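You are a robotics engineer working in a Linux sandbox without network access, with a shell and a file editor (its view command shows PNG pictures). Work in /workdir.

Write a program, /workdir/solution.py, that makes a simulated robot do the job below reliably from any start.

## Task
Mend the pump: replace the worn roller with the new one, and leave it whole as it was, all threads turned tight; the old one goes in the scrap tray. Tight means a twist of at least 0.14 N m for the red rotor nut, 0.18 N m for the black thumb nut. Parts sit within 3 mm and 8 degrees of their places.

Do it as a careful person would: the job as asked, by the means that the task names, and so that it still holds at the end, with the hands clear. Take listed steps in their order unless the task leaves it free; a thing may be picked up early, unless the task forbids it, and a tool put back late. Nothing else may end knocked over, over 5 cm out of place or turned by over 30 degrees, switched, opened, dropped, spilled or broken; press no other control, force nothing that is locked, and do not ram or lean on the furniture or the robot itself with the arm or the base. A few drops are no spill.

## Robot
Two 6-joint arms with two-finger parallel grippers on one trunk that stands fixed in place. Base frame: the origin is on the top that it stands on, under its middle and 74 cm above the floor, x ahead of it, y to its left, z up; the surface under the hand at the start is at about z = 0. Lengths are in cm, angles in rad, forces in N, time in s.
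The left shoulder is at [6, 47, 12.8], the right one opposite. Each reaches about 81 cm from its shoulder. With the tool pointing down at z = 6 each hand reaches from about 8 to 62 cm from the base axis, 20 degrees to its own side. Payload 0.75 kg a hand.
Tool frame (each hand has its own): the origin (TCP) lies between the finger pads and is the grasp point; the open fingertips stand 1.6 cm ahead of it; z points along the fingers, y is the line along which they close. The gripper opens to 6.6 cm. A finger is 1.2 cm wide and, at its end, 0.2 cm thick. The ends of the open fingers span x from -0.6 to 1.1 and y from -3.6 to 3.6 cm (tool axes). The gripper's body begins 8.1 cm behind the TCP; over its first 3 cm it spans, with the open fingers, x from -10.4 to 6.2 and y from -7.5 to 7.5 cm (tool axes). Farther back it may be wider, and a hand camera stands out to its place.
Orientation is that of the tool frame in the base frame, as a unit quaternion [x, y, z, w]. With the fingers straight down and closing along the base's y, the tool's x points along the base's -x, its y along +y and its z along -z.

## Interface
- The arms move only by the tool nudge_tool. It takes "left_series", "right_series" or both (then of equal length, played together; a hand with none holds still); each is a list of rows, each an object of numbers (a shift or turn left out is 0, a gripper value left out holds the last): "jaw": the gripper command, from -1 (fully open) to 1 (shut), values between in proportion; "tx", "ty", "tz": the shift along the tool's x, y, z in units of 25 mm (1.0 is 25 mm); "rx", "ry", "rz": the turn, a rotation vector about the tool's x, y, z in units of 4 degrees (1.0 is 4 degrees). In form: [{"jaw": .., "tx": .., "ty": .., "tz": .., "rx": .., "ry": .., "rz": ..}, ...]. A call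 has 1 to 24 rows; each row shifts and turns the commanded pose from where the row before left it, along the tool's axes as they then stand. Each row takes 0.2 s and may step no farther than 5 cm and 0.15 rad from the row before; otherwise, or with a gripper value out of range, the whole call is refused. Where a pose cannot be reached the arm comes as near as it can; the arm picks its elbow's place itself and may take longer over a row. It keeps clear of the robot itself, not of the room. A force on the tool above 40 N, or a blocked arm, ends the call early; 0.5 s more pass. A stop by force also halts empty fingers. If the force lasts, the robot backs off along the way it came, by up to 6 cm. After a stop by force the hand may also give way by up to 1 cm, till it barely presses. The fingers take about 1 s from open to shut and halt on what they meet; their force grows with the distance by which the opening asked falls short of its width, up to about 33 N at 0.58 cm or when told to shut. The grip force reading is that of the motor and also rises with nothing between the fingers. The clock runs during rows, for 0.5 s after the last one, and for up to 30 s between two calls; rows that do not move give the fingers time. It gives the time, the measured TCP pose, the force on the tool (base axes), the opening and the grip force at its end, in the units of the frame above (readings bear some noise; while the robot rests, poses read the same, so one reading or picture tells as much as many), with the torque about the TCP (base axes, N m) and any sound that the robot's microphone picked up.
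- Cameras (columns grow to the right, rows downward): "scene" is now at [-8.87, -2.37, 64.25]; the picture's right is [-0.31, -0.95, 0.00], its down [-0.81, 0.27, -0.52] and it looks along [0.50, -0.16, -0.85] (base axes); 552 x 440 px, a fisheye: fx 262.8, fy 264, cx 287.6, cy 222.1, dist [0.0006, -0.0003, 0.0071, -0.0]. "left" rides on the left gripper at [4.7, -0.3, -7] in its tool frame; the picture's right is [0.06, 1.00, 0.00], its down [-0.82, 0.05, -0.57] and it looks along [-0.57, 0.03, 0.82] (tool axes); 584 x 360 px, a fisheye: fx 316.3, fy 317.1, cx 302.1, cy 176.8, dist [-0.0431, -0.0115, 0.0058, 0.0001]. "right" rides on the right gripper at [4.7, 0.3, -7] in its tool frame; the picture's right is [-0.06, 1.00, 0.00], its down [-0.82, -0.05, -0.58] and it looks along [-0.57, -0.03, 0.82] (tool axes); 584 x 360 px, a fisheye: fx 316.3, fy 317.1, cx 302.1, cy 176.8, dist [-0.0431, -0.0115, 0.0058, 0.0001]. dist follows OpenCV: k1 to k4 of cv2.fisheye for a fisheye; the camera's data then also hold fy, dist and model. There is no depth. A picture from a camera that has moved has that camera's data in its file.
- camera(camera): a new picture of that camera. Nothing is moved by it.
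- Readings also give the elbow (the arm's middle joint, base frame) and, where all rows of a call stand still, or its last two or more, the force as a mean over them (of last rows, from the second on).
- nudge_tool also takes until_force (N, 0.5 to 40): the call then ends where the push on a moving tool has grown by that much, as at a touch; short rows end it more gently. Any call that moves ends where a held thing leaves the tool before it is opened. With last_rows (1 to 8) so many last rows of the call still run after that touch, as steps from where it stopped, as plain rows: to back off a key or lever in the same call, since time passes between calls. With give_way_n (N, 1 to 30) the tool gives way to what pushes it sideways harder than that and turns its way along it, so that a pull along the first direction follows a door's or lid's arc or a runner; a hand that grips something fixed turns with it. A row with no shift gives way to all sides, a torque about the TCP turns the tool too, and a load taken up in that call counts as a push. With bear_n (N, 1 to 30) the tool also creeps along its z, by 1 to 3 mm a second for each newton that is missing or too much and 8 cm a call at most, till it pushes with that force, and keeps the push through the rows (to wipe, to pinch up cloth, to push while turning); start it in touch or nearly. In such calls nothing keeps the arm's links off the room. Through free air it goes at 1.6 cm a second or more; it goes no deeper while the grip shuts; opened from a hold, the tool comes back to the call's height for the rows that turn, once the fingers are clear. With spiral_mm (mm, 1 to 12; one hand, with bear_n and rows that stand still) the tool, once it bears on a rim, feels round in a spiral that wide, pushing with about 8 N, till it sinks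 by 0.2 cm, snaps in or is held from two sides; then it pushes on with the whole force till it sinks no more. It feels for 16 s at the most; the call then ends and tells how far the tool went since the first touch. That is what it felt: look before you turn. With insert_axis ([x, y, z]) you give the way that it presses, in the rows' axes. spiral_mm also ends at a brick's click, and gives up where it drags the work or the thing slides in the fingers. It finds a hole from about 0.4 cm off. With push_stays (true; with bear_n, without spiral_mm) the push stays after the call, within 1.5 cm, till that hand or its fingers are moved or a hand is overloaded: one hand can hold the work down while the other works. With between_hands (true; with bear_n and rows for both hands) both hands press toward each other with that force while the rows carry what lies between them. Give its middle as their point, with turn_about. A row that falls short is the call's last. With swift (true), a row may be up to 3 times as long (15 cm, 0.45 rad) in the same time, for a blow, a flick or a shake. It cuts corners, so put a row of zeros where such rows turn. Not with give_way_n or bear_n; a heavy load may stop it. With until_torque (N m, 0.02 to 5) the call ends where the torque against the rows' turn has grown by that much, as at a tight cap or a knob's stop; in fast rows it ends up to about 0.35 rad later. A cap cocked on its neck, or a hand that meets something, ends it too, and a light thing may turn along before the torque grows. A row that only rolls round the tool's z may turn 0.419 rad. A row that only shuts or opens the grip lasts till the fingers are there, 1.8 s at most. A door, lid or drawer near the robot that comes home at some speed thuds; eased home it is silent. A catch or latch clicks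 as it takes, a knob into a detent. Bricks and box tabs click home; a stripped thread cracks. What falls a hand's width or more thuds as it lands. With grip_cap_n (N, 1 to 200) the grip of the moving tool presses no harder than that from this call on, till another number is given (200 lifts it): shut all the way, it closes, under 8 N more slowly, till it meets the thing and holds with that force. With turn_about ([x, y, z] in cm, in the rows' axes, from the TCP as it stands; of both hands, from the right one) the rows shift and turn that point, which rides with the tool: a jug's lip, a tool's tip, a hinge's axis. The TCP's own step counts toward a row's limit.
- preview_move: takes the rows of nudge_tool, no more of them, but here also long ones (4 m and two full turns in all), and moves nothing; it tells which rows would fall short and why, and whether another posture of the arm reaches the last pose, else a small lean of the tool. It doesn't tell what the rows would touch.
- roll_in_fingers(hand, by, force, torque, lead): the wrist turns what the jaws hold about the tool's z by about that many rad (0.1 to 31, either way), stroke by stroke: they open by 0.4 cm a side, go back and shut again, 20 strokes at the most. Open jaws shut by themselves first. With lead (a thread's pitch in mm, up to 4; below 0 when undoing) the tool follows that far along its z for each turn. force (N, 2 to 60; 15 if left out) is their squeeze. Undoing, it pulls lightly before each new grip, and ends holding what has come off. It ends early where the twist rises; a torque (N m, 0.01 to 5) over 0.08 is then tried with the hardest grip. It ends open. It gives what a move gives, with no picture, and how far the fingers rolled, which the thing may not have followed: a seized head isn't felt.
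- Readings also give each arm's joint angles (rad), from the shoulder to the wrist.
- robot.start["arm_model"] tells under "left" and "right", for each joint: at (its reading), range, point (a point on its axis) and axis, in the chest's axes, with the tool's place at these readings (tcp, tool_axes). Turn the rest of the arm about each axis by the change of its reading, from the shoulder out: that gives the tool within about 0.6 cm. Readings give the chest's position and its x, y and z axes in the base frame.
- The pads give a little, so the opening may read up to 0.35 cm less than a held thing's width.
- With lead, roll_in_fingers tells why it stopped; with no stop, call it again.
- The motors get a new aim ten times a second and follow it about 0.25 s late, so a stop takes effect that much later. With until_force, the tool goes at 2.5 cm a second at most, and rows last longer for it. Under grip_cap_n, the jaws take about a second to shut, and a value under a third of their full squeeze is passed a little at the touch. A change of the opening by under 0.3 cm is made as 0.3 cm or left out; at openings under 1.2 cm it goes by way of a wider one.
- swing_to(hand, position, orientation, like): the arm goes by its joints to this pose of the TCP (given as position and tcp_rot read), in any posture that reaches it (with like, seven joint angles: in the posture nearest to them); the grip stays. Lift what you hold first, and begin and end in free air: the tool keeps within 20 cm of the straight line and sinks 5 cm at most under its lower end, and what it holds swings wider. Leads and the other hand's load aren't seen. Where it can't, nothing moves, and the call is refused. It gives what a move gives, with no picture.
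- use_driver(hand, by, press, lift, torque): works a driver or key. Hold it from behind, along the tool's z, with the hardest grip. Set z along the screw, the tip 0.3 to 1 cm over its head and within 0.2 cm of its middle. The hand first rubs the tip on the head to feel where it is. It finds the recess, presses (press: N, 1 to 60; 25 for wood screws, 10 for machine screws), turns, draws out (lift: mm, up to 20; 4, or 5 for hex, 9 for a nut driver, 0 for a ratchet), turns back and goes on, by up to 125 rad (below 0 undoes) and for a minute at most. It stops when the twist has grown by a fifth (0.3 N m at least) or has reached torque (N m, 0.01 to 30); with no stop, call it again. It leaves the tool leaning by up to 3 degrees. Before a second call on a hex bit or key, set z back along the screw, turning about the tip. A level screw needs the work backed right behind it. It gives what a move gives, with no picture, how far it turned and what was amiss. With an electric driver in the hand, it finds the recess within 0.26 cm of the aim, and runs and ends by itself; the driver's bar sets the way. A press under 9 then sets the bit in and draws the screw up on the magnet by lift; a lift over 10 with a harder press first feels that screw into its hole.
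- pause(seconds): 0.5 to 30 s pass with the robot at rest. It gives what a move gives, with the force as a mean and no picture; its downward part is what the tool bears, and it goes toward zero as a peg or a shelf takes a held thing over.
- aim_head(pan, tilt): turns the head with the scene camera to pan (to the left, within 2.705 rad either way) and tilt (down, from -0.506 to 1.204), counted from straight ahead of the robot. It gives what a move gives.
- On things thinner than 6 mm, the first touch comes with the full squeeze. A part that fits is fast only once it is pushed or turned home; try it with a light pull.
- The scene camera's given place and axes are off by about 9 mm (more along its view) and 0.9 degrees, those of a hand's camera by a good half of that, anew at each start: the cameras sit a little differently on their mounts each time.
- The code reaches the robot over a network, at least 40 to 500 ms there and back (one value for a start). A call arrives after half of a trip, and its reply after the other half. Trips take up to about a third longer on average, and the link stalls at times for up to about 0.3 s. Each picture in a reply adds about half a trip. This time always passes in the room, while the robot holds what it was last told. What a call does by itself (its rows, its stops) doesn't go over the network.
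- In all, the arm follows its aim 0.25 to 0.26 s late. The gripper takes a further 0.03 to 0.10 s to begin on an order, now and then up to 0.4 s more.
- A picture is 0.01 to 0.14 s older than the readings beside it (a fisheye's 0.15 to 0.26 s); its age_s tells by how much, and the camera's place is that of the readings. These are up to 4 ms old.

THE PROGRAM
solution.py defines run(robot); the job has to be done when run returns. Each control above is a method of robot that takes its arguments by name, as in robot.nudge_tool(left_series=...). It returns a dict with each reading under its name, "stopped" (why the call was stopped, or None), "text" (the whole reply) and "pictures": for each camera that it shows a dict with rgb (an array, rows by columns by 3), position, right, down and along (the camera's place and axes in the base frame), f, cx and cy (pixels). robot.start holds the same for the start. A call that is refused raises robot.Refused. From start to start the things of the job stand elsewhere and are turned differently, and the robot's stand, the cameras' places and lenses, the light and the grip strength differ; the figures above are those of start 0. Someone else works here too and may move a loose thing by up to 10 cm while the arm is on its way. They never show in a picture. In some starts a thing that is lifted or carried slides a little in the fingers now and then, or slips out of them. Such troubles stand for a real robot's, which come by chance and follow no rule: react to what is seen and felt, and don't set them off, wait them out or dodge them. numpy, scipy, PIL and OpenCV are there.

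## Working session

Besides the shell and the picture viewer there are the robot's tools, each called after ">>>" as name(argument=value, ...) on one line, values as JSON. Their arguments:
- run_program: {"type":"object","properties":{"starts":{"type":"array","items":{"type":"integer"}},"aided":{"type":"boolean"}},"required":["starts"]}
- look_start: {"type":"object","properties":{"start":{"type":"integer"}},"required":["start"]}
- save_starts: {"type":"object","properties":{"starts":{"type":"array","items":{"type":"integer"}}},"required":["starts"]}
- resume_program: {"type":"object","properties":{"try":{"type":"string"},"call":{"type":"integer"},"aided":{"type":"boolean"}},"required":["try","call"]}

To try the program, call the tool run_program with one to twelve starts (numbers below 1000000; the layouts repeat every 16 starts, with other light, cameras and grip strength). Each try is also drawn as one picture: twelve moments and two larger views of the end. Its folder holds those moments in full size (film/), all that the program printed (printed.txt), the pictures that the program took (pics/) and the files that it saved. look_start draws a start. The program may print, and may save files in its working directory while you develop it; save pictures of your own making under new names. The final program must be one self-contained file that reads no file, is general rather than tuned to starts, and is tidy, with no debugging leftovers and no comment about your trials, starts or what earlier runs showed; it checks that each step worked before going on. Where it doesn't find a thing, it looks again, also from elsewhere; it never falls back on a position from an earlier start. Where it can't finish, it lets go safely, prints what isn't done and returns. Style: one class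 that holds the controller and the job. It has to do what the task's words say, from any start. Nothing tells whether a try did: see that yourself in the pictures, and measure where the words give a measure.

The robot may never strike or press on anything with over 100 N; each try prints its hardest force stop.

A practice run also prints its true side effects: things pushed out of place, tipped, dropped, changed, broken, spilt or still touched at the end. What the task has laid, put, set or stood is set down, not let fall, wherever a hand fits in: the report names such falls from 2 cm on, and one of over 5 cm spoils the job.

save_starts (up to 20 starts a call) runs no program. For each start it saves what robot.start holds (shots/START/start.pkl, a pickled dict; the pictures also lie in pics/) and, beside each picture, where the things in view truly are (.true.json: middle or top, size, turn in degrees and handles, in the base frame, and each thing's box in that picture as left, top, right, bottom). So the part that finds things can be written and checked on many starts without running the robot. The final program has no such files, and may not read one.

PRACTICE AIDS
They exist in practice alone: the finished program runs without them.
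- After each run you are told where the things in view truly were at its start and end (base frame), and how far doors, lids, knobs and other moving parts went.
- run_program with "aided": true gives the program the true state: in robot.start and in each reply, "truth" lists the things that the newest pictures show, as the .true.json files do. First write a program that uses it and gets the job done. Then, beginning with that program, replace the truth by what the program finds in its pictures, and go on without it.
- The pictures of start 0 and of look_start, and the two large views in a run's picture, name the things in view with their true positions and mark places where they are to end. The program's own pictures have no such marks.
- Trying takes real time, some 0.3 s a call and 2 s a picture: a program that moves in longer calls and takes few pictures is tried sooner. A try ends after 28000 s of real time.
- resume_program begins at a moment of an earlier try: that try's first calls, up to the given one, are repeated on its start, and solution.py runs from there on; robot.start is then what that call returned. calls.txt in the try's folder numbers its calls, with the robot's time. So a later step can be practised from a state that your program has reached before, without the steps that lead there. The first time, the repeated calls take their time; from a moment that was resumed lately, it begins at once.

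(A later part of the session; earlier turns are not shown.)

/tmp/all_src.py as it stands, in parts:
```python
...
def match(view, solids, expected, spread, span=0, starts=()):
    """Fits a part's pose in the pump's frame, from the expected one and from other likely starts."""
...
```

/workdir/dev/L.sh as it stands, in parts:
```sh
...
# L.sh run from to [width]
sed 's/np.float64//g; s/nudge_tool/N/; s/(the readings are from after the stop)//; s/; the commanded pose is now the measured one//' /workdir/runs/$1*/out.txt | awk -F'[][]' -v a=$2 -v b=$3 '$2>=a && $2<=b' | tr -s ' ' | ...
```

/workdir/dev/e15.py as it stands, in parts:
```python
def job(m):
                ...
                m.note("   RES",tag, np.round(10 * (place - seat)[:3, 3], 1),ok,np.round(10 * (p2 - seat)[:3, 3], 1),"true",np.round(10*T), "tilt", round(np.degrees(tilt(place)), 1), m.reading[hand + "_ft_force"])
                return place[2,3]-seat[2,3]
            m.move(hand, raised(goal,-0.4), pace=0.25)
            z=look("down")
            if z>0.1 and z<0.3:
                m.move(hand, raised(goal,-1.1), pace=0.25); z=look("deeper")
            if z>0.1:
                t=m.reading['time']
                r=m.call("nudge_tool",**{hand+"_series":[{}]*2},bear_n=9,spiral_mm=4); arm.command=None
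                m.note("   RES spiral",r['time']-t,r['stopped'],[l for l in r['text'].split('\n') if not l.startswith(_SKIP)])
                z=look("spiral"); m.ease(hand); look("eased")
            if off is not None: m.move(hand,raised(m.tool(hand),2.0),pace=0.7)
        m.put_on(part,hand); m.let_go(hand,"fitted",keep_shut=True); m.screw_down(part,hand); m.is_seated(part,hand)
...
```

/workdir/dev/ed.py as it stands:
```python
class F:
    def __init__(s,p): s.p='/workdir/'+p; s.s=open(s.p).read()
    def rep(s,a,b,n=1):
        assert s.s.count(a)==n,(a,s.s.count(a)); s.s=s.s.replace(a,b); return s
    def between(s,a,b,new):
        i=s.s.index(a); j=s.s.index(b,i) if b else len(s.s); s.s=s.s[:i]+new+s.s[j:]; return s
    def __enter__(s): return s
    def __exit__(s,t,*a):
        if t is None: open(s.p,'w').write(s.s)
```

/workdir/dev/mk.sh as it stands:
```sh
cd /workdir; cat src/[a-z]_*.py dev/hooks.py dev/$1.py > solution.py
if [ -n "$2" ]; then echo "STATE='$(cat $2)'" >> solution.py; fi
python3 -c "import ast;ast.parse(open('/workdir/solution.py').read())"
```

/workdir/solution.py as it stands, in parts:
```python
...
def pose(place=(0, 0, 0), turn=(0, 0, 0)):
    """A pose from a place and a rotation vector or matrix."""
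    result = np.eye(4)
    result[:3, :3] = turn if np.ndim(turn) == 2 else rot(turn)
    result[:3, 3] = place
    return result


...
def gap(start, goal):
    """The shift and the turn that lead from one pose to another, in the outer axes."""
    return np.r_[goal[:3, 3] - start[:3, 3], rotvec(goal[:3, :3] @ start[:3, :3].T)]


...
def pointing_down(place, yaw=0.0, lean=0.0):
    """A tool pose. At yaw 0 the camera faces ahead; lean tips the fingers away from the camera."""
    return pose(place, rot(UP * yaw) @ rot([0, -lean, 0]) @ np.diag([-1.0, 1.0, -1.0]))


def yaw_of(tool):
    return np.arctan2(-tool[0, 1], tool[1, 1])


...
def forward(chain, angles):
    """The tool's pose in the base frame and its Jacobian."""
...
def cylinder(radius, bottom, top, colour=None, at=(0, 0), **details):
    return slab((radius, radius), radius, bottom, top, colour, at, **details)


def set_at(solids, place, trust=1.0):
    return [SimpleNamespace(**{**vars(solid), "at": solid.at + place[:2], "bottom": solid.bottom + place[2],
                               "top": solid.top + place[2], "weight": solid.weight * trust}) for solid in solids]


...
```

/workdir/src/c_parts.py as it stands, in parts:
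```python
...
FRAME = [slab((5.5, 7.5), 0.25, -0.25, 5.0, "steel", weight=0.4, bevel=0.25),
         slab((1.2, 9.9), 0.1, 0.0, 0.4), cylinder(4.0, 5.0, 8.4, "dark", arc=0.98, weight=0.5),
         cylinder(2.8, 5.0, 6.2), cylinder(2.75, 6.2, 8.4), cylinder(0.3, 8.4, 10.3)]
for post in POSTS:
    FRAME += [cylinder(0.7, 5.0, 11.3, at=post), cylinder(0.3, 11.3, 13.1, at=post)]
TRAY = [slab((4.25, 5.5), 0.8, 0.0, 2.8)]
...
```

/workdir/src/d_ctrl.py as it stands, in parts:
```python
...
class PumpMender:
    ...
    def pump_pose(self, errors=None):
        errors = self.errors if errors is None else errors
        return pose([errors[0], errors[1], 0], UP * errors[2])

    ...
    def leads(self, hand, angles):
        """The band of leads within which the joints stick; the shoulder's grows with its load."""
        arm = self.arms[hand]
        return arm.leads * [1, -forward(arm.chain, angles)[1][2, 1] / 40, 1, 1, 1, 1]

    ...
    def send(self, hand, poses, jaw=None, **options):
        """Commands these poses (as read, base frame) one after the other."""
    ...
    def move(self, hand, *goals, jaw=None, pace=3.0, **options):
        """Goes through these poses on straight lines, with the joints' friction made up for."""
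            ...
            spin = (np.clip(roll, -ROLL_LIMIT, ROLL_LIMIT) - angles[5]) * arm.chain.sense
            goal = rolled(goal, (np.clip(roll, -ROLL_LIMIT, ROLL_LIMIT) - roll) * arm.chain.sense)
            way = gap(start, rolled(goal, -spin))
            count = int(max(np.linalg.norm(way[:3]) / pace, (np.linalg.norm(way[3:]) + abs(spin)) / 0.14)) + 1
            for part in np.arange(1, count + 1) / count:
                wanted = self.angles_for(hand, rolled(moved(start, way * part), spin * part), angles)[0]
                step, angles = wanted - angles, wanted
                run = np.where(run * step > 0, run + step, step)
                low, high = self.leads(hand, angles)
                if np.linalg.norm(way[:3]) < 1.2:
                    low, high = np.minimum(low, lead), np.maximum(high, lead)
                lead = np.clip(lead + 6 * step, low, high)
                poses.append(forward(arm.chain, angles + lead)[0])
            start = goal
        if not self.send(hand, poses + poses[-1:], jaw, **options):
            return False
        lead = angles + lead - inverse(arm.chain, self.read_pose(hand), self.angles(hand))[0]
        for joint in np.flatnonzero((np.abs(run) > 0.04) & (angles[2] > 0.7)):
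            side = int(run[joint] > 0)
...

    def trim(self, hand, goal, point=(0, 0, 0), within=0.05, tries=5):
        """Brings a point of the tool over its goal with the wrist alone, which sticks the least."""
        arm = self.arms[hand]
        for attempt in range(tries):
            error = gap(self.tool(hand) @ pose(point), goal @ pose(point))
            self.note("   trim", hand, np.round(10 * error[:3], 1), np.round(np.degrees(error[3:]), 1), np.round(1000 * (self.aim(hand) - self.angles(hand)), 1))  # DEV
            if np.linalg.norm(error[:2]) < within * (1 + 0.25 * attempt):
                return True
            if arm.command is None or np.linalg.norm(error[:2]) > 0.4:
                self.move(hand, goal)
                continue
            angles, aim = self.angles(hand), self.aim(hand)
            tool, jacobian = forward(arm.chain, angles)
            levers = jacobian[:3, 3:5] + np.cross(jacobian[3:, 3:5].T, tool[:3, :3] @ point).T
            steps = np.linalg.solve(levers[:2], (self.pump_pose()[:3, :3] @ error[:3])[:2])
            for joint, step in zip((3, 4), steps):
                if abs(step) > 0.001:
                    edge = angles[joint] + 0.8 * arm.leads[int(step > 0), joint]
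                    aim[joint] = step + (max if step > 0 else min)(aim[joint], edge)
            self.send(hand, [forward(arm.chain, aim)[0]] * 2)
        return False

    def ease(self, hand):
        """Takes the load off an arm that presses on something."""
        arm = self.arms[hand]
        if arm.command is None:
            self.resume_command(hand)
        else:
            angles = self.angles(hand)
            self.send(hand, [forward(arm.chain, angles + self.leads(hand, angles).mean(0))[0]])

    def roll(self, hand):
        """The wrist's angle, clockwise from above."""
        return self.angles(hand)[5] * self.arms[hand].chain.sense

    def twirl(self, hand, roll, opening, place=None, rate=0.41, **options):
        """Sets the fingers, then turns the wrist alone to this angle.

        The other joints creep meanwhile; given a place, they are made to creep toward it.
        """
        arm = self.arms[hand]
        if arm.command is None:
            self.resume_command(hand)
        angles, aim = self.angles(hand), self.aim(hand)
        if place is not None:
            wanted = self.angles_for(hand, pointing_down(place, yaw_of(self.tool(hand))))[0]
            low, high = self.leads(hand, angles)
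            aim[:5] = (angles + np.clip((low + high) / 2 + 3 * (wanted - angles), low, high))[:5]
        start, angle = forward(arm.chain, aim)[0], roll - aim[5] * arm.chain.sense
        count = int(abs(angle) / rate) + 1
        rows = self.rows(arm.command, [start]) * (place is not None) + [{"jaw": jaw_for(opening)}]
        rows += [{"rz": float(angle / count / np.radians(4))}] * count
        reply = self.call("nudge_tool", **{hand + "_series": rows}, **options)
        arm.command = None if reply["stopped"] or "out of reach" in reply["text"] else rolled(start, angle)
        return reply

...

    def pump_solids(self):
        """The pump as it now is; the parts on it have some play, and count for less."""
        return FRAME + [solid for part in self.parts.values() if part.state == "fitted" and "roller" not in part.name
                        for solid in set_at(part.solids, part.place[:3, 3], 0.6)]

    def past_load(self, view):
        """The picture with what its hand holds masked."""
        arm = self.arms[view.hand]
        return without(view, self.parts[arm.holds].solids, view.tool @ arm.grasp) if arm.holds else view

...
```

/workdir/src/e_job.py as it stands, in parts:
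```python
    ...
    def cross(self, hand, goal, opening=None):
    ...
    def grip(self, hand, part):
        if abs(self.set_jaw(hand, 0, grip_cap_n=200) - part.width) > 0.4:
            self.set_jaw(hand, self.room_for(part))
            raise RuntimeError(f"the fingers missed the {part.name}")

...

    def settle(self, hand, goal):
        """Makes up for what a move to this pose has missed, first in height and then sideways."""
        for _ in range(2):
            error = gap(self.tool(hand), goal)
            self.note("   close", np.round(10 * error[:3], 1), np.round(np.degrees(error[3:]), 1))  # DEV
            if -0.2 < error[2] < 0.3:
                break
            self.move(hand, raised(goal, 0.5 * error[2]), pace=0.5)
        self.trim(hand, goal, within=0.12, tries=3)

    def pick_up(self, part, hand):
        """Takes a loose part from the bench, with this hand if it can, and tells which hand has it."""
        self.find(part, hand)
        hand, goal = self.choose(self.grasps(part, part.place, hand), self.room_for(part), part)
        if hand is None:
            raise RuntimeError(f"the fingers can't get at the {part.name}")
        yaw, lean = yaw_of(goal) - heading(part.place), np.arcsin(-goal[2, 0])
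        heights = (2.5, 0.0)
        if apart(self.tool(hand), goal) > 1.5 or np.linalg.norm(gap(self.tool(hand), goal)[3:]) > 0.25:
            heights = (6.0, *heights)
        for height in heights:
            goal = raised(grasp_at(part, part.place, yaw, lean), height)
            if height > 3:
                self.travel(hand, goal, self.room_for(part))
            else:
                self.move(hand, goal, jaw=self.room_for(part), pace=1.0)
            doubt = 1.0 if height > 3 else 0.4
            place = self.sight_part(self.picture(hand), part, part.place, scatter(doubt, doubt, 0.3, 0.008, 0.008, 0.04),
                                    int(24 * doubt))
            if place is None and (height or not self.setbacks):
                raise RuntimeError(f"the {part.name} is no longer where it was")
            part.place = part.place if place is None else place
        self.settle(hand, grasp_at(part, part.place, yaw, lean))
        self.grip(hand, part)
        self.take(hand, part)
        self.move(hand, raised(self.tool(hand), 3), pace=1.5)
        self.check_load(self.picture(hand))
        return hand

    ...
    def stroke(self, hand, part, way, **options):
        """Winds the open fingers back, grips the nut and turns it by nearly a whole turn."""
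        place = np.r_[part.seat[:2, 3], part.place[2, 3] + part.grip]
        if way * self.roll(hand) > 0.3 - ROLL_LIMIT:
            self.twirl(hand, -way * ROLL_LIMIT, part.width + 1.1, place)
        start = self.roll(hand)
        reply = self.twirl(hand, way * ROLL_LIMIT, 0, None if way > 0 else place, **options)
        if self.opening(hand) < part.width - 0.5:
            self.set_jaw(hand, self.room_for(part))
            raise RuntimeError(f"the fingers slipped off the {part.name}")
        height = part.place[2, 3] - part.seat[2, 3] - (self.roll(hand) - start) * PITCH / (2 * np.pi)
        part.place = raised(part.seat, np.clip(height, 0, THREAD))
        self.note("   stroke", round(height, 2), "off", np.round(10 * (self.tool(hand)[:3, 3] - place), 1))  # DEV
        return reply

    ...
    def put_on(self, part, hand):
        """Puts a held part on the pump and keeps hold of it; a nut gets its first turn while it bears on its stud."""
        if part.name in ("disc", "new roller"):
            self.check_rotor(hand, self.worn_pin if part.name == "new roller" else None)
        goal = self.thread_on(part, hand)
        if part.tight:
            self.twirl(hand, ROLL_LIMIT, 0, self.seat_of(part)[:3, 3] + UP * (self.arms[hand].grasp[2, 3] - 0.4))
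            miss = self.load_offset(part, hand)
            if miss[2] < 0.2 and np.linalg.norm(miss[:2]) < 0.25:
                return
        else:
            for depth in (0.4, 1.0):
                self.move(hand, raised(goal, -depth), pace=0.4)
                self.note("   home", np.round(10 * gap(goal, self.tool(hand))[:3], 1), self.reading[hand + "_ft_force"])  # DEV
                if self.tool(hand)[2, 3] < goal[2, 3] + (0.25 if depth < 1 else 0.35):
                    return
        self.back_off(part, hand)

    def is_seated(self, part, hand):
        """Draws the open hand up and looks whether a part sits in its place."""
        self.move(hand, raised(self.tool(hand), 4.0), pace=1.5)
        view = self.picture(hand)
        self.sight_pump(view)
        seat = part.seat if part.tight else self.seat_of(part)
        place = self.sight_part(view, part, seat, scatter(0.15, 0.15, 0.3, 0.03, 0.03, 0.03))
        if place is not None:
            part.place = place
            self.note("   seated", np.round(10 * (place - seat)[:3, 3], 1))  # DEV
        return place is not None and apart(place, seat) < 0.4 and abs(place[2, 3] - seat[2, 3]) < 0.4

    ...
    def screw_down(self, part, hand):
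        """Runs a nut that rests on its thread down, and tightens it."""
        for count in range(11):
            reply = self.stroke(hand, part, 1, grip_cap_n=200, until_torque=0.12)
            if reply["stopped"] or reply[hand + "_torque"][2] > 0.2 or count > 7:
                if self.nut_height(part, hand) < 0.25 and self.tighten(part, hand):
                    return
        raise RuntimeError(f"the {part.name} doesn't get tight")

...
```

```bash
cd /workdir && grep -E '==|!!' runs/020_start29/out.txt | tail -9; sed -n '/fit the left thumb nut 0/,$p' runs/020_start29/out.txt | grep -v -E 'learn|local|grasp' | sed 's/np.float64//g; s/nudge_tool/N/; s/grip_cap_n/g/; s/until_torque/ut/' | tr -s ' ' | cut -c1-190 | tail -48
```

```text
[287] !! the rotor nut is no longer where it was
[287] == fit the rotor nut 1 t 534.1
[335] == fit the guard 0 t 642.0
[355] == fit the right thumb nut 0 t 671.1
[434] == fit the left thumb nut 0 t 824.8
[451] !! the left hand can't fit the left thumb nut as it holds it
[451] == fit the left thumb nut 1 t 852.7
[572] == clear the left hand 0 t 1061.5
[573] == clear the right hand 0 t 1065.0
[494] > N left {'g': 200, 'ut': 0.12} t 921.4 at [ 0.23 5.79 14.58] F [-2.3, 3.6, -0.8] Tz 0.11 w 2.6 30.9 roll -2.937 lead [ 0 -14 1 -3 -2 -396] 
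[494] stroke 0.48 off [ 2.3 -2.1 -3.5]
[496] > N left {'g': 200, 'ut': 0.12} t 928.5 at [-0.5 5.34 14.52] F [1.3, -2.1, 1.9] Tz -0.06 w 2.45 31.3 roll 1.963 lead [-14 -13 0 -11 -27 987] stopped in row 5 (left hand): the torque gr
[496] stroke 0.47 off [-5. -6.6 -3.1]
[497] part left thumb nut [-0.02 5.97 12.6 ] tilt 0.2 77 0.95 #129
[500] > N left {'g': 200, 'ut': 0.12} t 935.1 at [-0.84 5.43 14.44] F [1.3, -2.4, 1.6] Tz -0.06 w 2.33 31.2 roll 1.609 lead [ -4 -7 -10 -6 -22 1341] stopped in row 6 (left hand): the torque 
[500] stroke 0.48 off [-8.4 -5.7 -4.1]
[501] part left thumb nut [-0.04 5.99 12.6 ] tilt 0.2 73 0.91 #130
[504] > N left {'g': 200, 'ut': 0.12} t 944.1 at [ 0.19 5.85 14.3 ] F [4.7, 1.1, 0.4] Tz 0.02 w 2.64 31.5 roll -2.937 lead [ 16 -10 -6 8 3 -396] 
[504] stroke 0.4 off [ 1.9 -1.5 -5.4]
[506] > N left {'g': 200, 'ut': 0.12} t 952.7 at [-0.54 5.85 14.2 ] F [0.5, -0.8, -2.0] Tz -0.08 w 2.64 31.1 roll 1.278 lead [ -9 -7 -10 -8 -33 1672] stopped in row 6 (left hand): the torque
[506] stroke 0.38 off [-5.4 -1.5 -5.5]
[507] part left thumb nut [-0.04 5.99 12.5 ] tilt 0.3 76 0.92 #131
[510] > N left {'g': 200, 'ut': 0.12} t 961.9 at [-0.07 6.05 14.05] F [2.7, 1.1, 4.0] Tz 0.02 w 2.6 30.7 roll -2.937 lead [ 7 -11 -8 7 -2 -396] 
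[510] stroke 0.31 off [-0.7 0.5 -7. ]
[512] > N left {'g': 200, 'ut': 0.12} t 971.2 at [ 0.04 5.96 13.95] F [-1.6, 1.0, 1.2] Tz 0.04 w 2.64 31.1 roll -2.93 lead [ -1 -7 -8 -2 -3 -403] 
[512] stroke 0.22 off [ 0.4 -0.4 -7.1]
[514] > N left {'g': 200, 'ut': 0.12} t 979.4 at [-0.58 5.93 13.93] F [0.0, -1.3, -0.5] Tz -0.04 w 2.57 31.2 roll 1.192 lead [ -9 -4 -14 -6 -25 1758] stopped in row 7 (left hand): the torque
[514] stroke 0.19 off [-5.8 -0.7 -6.4]
[515] part left thumb nut [-0.03 5.99 12.3 ] tilt 0.4 75 0.9 #132
[517] close [4.7 2.1 4.1] [ 2.7 0.8 -0. ]
[518] close [ 0.2 -0.6 -1.2] [0. 0.1 0.7]
[518] trim left [ 0.2 -0.6 -1.2] [0. 0.1 0.7] [ -2.4 -1. -17.7 -1.6 2. 0.4]
[520] > N left {'g': 200} t 986.6 at [ 0. 6.03 14.48] F [1.0, -3.4, 0.2] Tz 0.04 w 2.64 30.8 roll 1.0 lead [ 0 -28 -1 -2 -7 -1] 
[533] twists [0. 0.02 0.04 0.05 0.03 0.05 0.03 0.06 0.04 0.09 0.04 0.06 0.01 0.09] off 0.12
[537] > N left {'g': 200, 'ut': 0.12} t 1013.9 at [ 0.1 5.9 14.49] F [-1.7, 3.0, 0.8] Tz 0.03 w 2.64 31.6 roll -2.937 lead [ 1 -11 -6 2 -2 -397] 
[537] stroke 0.11 off [ 1. -1. -0.6]
[538] part left thumb nut [ 0. 6.01 12.21] tilt 0.1 79 0.95 #133
[539] close [-1.1 1.8 -1.3] [ 0.7 0.4 -0. ]
[539] trim left [-1.1 1.8 -1.3] [ 0.7 0.4 -0. ] [ -0.8 -13.4 -2.8 1.4 -0.2 14.2]
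[540] trim left [ 0.4 0.8 -1.6] [ 0.4 0. -0.4] [ 0.2 -13.4 -2.8 -1.6 2.6 7.2]
[542] > N left {'g': 200} t 1020.5 at [-0.02 6.05 14.47] F [0.7, -0.5, -0.3] Tz 0.05 w 2.67 30.9 roll -1.944 lead [ -1 -26 -3 1 -13 -1] 
[555] twists [ 0. 0.07 0.02 0.06 0.03 0.04 -0.01 0.11 0.03 0.05 0.04 0.06 0.02 0.05] off 0.05
[559] > N left {'g': 200, 'ut': 0.12} t 1045.7 at [-0.05 5.68 14.66] F [1.8, -2.6, -1.2] Tz -0.17 w 2.6 31.2 roll 2.536 lead [ -1 -11 -7 -7 -2 414] stopped in row 4 (left hand): the torque g
[559] stroke 0.11 off [-0.5 -3.2 1.9]
[560] part left thumb nut [-0.03 5.99 12.19] tilt 0.1 81 0.96 #134
[562] close [-0.2 1.6 -0.2] [0.7 0.3 0. ]
[562] trim left [-0.2 1.6 -0.2] [0.7 0.3 0. ] [ -0.5 -13. -4.5 1.1 2.1 -12.1]
[563] trim left [ 0.1 -0.3 0.1] [0.2 0.2 0.6] [ -0.5 -13. -4.5 -1.7 1.1 -2.1]
[565] > N left {'g': 200} t 1053.1 at [-0.01 6.05 14.34] F [1.2, -2.3, 0.6] Tz 0.03 w 2.6 31.0 roll 1.538 lead [ -1 -26 -1 0 -9 -1] 
[568] twists [0. 0.31 0.39 0.42] off 0.02
[572] part left thumb nut [-0.04 5.98 12.19] tilt 0.0 104 1.0 #135
[572] seated [-0.4 -0.2 0.9]
[572] CHECKPOINT 00 after call 572
[572] == clear the left hand 0 t 1061.5
[573] == clear the right hand 0 t 1065.0
[573] CHECKPOINT end after call 573
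[573] errors [35.18 2.58 -0.01] [-0.51 -0.4 0.03 3.14 -1.71 -0.52 0.2 0. ] [ 0.55 0.43 -1.02] [-0.99 0.12 -0.07 -0.05 0.92 -0.92 0.05 -0.05] [ 0. -0.14 0.44] leads [[[-2, -38, -15, -3, -14, 
```

```bash
cd /workdir && python3 - <<'E'
import re,glob,numpy as np
for f in sorted(glob.glob('/workdir/runs/020*/out.txt')):
    out=[];seq=[];prev=None
    for l in open(f):
        m=re.match(r'\[(\d+)\]\s+(\S+)\s*(.*)',l)
        if not m: continue
        n,k,r=m.groups()
        if k=='close': seq.append(float(re.findall(r'-?\d+\.\d*',r)[2]))
        elif k=='trim' and prev=='close':
            z=float(re.findall(r'-?\d+\.\d*',r)[2])
            if z!=seq[-1]: seq.append(z)
            if len(seq)>1: out.append('>'.join(f'{x:.0f}' for x in seq))
            seq=[]
        prev=k
    print(f[14:25],' | '.join(out))
E
```

```text
020_start17 -2>1 | 6>2
020_start19 
020_start22 -3>2 | 4>-7>6
020_start23 3>1
020_start24 3>-2>0
020_start25 -5>8>-2 | -2>1 | -3>1 | -3>4>-0
020_start26 
020_start27 6>-3>7 | 5>-1
020_start28 -2>1
020_start29 -2>-1 | 4>1 | 5>-4>-2 | 4>-1
020_start30 -2>-2 | 4>-3>0 | 3>-1 | 3>-4>1
020_start31 -5>6>-3 | 3>-3>1
```

```bash
cd /workdir/dev && cat > /tmp/p1.py <<'E'
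from ed import F
with F('src/c_parts.py') as f:
    f.rep('''cylinder(2.75, 6.2, 8.4), cylinder(0.3, 8.4, 10.3)]''','''cylinder(2.75, 6.2, 8.4), cylinder(0.3, 8.4, 10.3, "any", weight=0.5, bevel=0.1)]''')
    f.rep('''cylinder(0.3, 11.3, 13.1, at=post)]''','''cylinder(0.3, 11.3, 13.1, "any", post, weight=0.5, bevel=0.1)]''')
with F('src/d_ctrl.py') as f:
    f.between('    def trim(self','    def ease(','''    def trim(self, hand, goal, point=(0, 0, 0), within=0.05, tries=5, height=np.inf):
        """Brings a point of the tool over its goal with the wrist, which sticks the least.

        The shoulder helps if the point is more than height too high or too low.
        """
        arm = self.arms[hand]
        for attempt in range(tries):
            error = gap(self.tool(hand) @ pose(point), goal @ pose(point))
            self.note("   trim", hand, np.round(10 * error[:3], 1), np.round(np.degrees(error[3:]), 1), arm.command is not None and np.round(1000 * (self.aim(hand) - self.angles(hand)), 1))  # DEV
            joints = [3, 4, 1] if abs(error[2]) > height else [3, 4]
            if np.linalg.norm(error[:2]) < within * (1 + 0.25 * attempt) and len(joints) == 2:
                return
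            if arm.command is None or np.linalg.norm(error[:2]) > 0.4 or len(joints) == 3 and abs(error[2]) > 1.0:
                self.move(hand, goal, pace=1.0)
                continue
            angles, aim = self.angles(hand), self.aim(hand)
            tool, jacobian = forward(arm.chain, angles)
            levers = jacobian[:3] + np.cross(jacobian[3:].T, tool[:3, :3] @ point).T
            steps = np.linalg.solve(levers[:len(joints), joints], (self.pump_pose()[:3, :3] @ error[:3])[:len(joints)])
            edges = angles + np.array([[0.9, 0.1], [0.1, 0.9]]) @ self.leads(hand, angles)
            for joint, step in zip(joints, steps):
                if abs(step) > 0.001:
                    aim[joint] = step + (max if step > 0 else min)(aim[joint], edges[int(step > 0), joint])
            self.send(hand, [forward(arm.chain, aim)[0]] * 2)

    def settle(self, hand, goal):
        """Makes up for what a move to this pose has missed."""
        self.trim(hand, goal, within=0.12, tries=4, height=0.25)

''')
    f.rep('''        The other joints creep meanwhile; given a place, they are made to creep toward it.
''','''        The other joints creep meanwhile; given a place, they are made to creep toward it, and to
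        stand in for the elbow, which hardly does.
''')
    f.rep('''            low, high = self.leads(hand, angles)
            aim[:5] = (angles + np.clip((low + high) / 2 + 3 * (wanted - angles), low, high))[:5]
''','''            jacobian = forward(arm.chain, angles)[1] * np.c_[[1, 1, 1, 8, 8, 8]]
            costs = jacobian.T @ jacobian
            steps = np.linalg.solve(costs + np.diag([0, 0, 60, 0, 0, 0]), costs @ (wanted - angles))
            low, high = self.leads(hand, angles)
            aim[:5] = (angles + np.clip((low + high) / 2 + 2.5 * steps, low, high))[:5]
''')
    f.between('    def pump_solids(','    def past_load(','''    def pump_solids(self):
        """The pump as it now is; the parts on it have some play, and count for less."""
        solids = list(FRAME)
        for part in self.parts.values():
            if part.state == "fitted" and "roller" not in part.name:
                solids += set_at(part.solids, np.r_[part.seat[:2, 3], (part.place if part.tight else part.seat)[2, 3]], 0.4)
        return solids

''')
with F('src/e_job.py') as f:
    f.between('    def settle(','    def pick_up(','')
    f.rep('if miss[2] < 0.2 and np.linalg.norm(miss[:2]) < 0.25:','if miss[2] < 0.25 and np.linalg.norm(miss[:2]) < 0.5:')
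    f.rep('abs(place[2, 3] - seat[2, 3]) < 0.4','abs(place[2, 3] - seat[2, 3]) < 0.5')
    f.rep('''part.width + 1.1, place)
        start = self.roll(hand)''','''part.width + 1.1, place)
            if np.linalg.norm(self.tool(hand)[:3, 3] - place) > 0.55:
                self.settle(hand, pointing_down(place, yaw_of(self.tool(hand))))
                self.ease(hand)
        start = self.roll(hand)''')
    f.rep('for count in range(11):','for count in range(13):')
E
python3 /tmp/p1.py || PYTHONPATH=. python3 /tmp/p1.py; cd ..; sh dev/mk.sh e1; grep -n "def settle" solution.py; grep -n "self.trim(" src/*.py
```

```text
828:    def settle(self, hand, goal):
src/d_ctrl.py:211:        self.trim(hand, goal, within=0.12, tries=4, height=0.25)
src/e_job.py:347:        self.trim(hand, raised(goal, self.tool(hand)[2, 3] - goal[2, 3]), within=0.15, tries=3)
src/e_job.py:439:            self.trim(hand, raised(goal, height), hole, within=0.1 if part.period else 0.05, tries=6)Traceback (most recent call last):
  File "/tmp/p1.py", line 1, in <module>
    from ed import F
ModuleNotFoundError: No module named 'ed'
```

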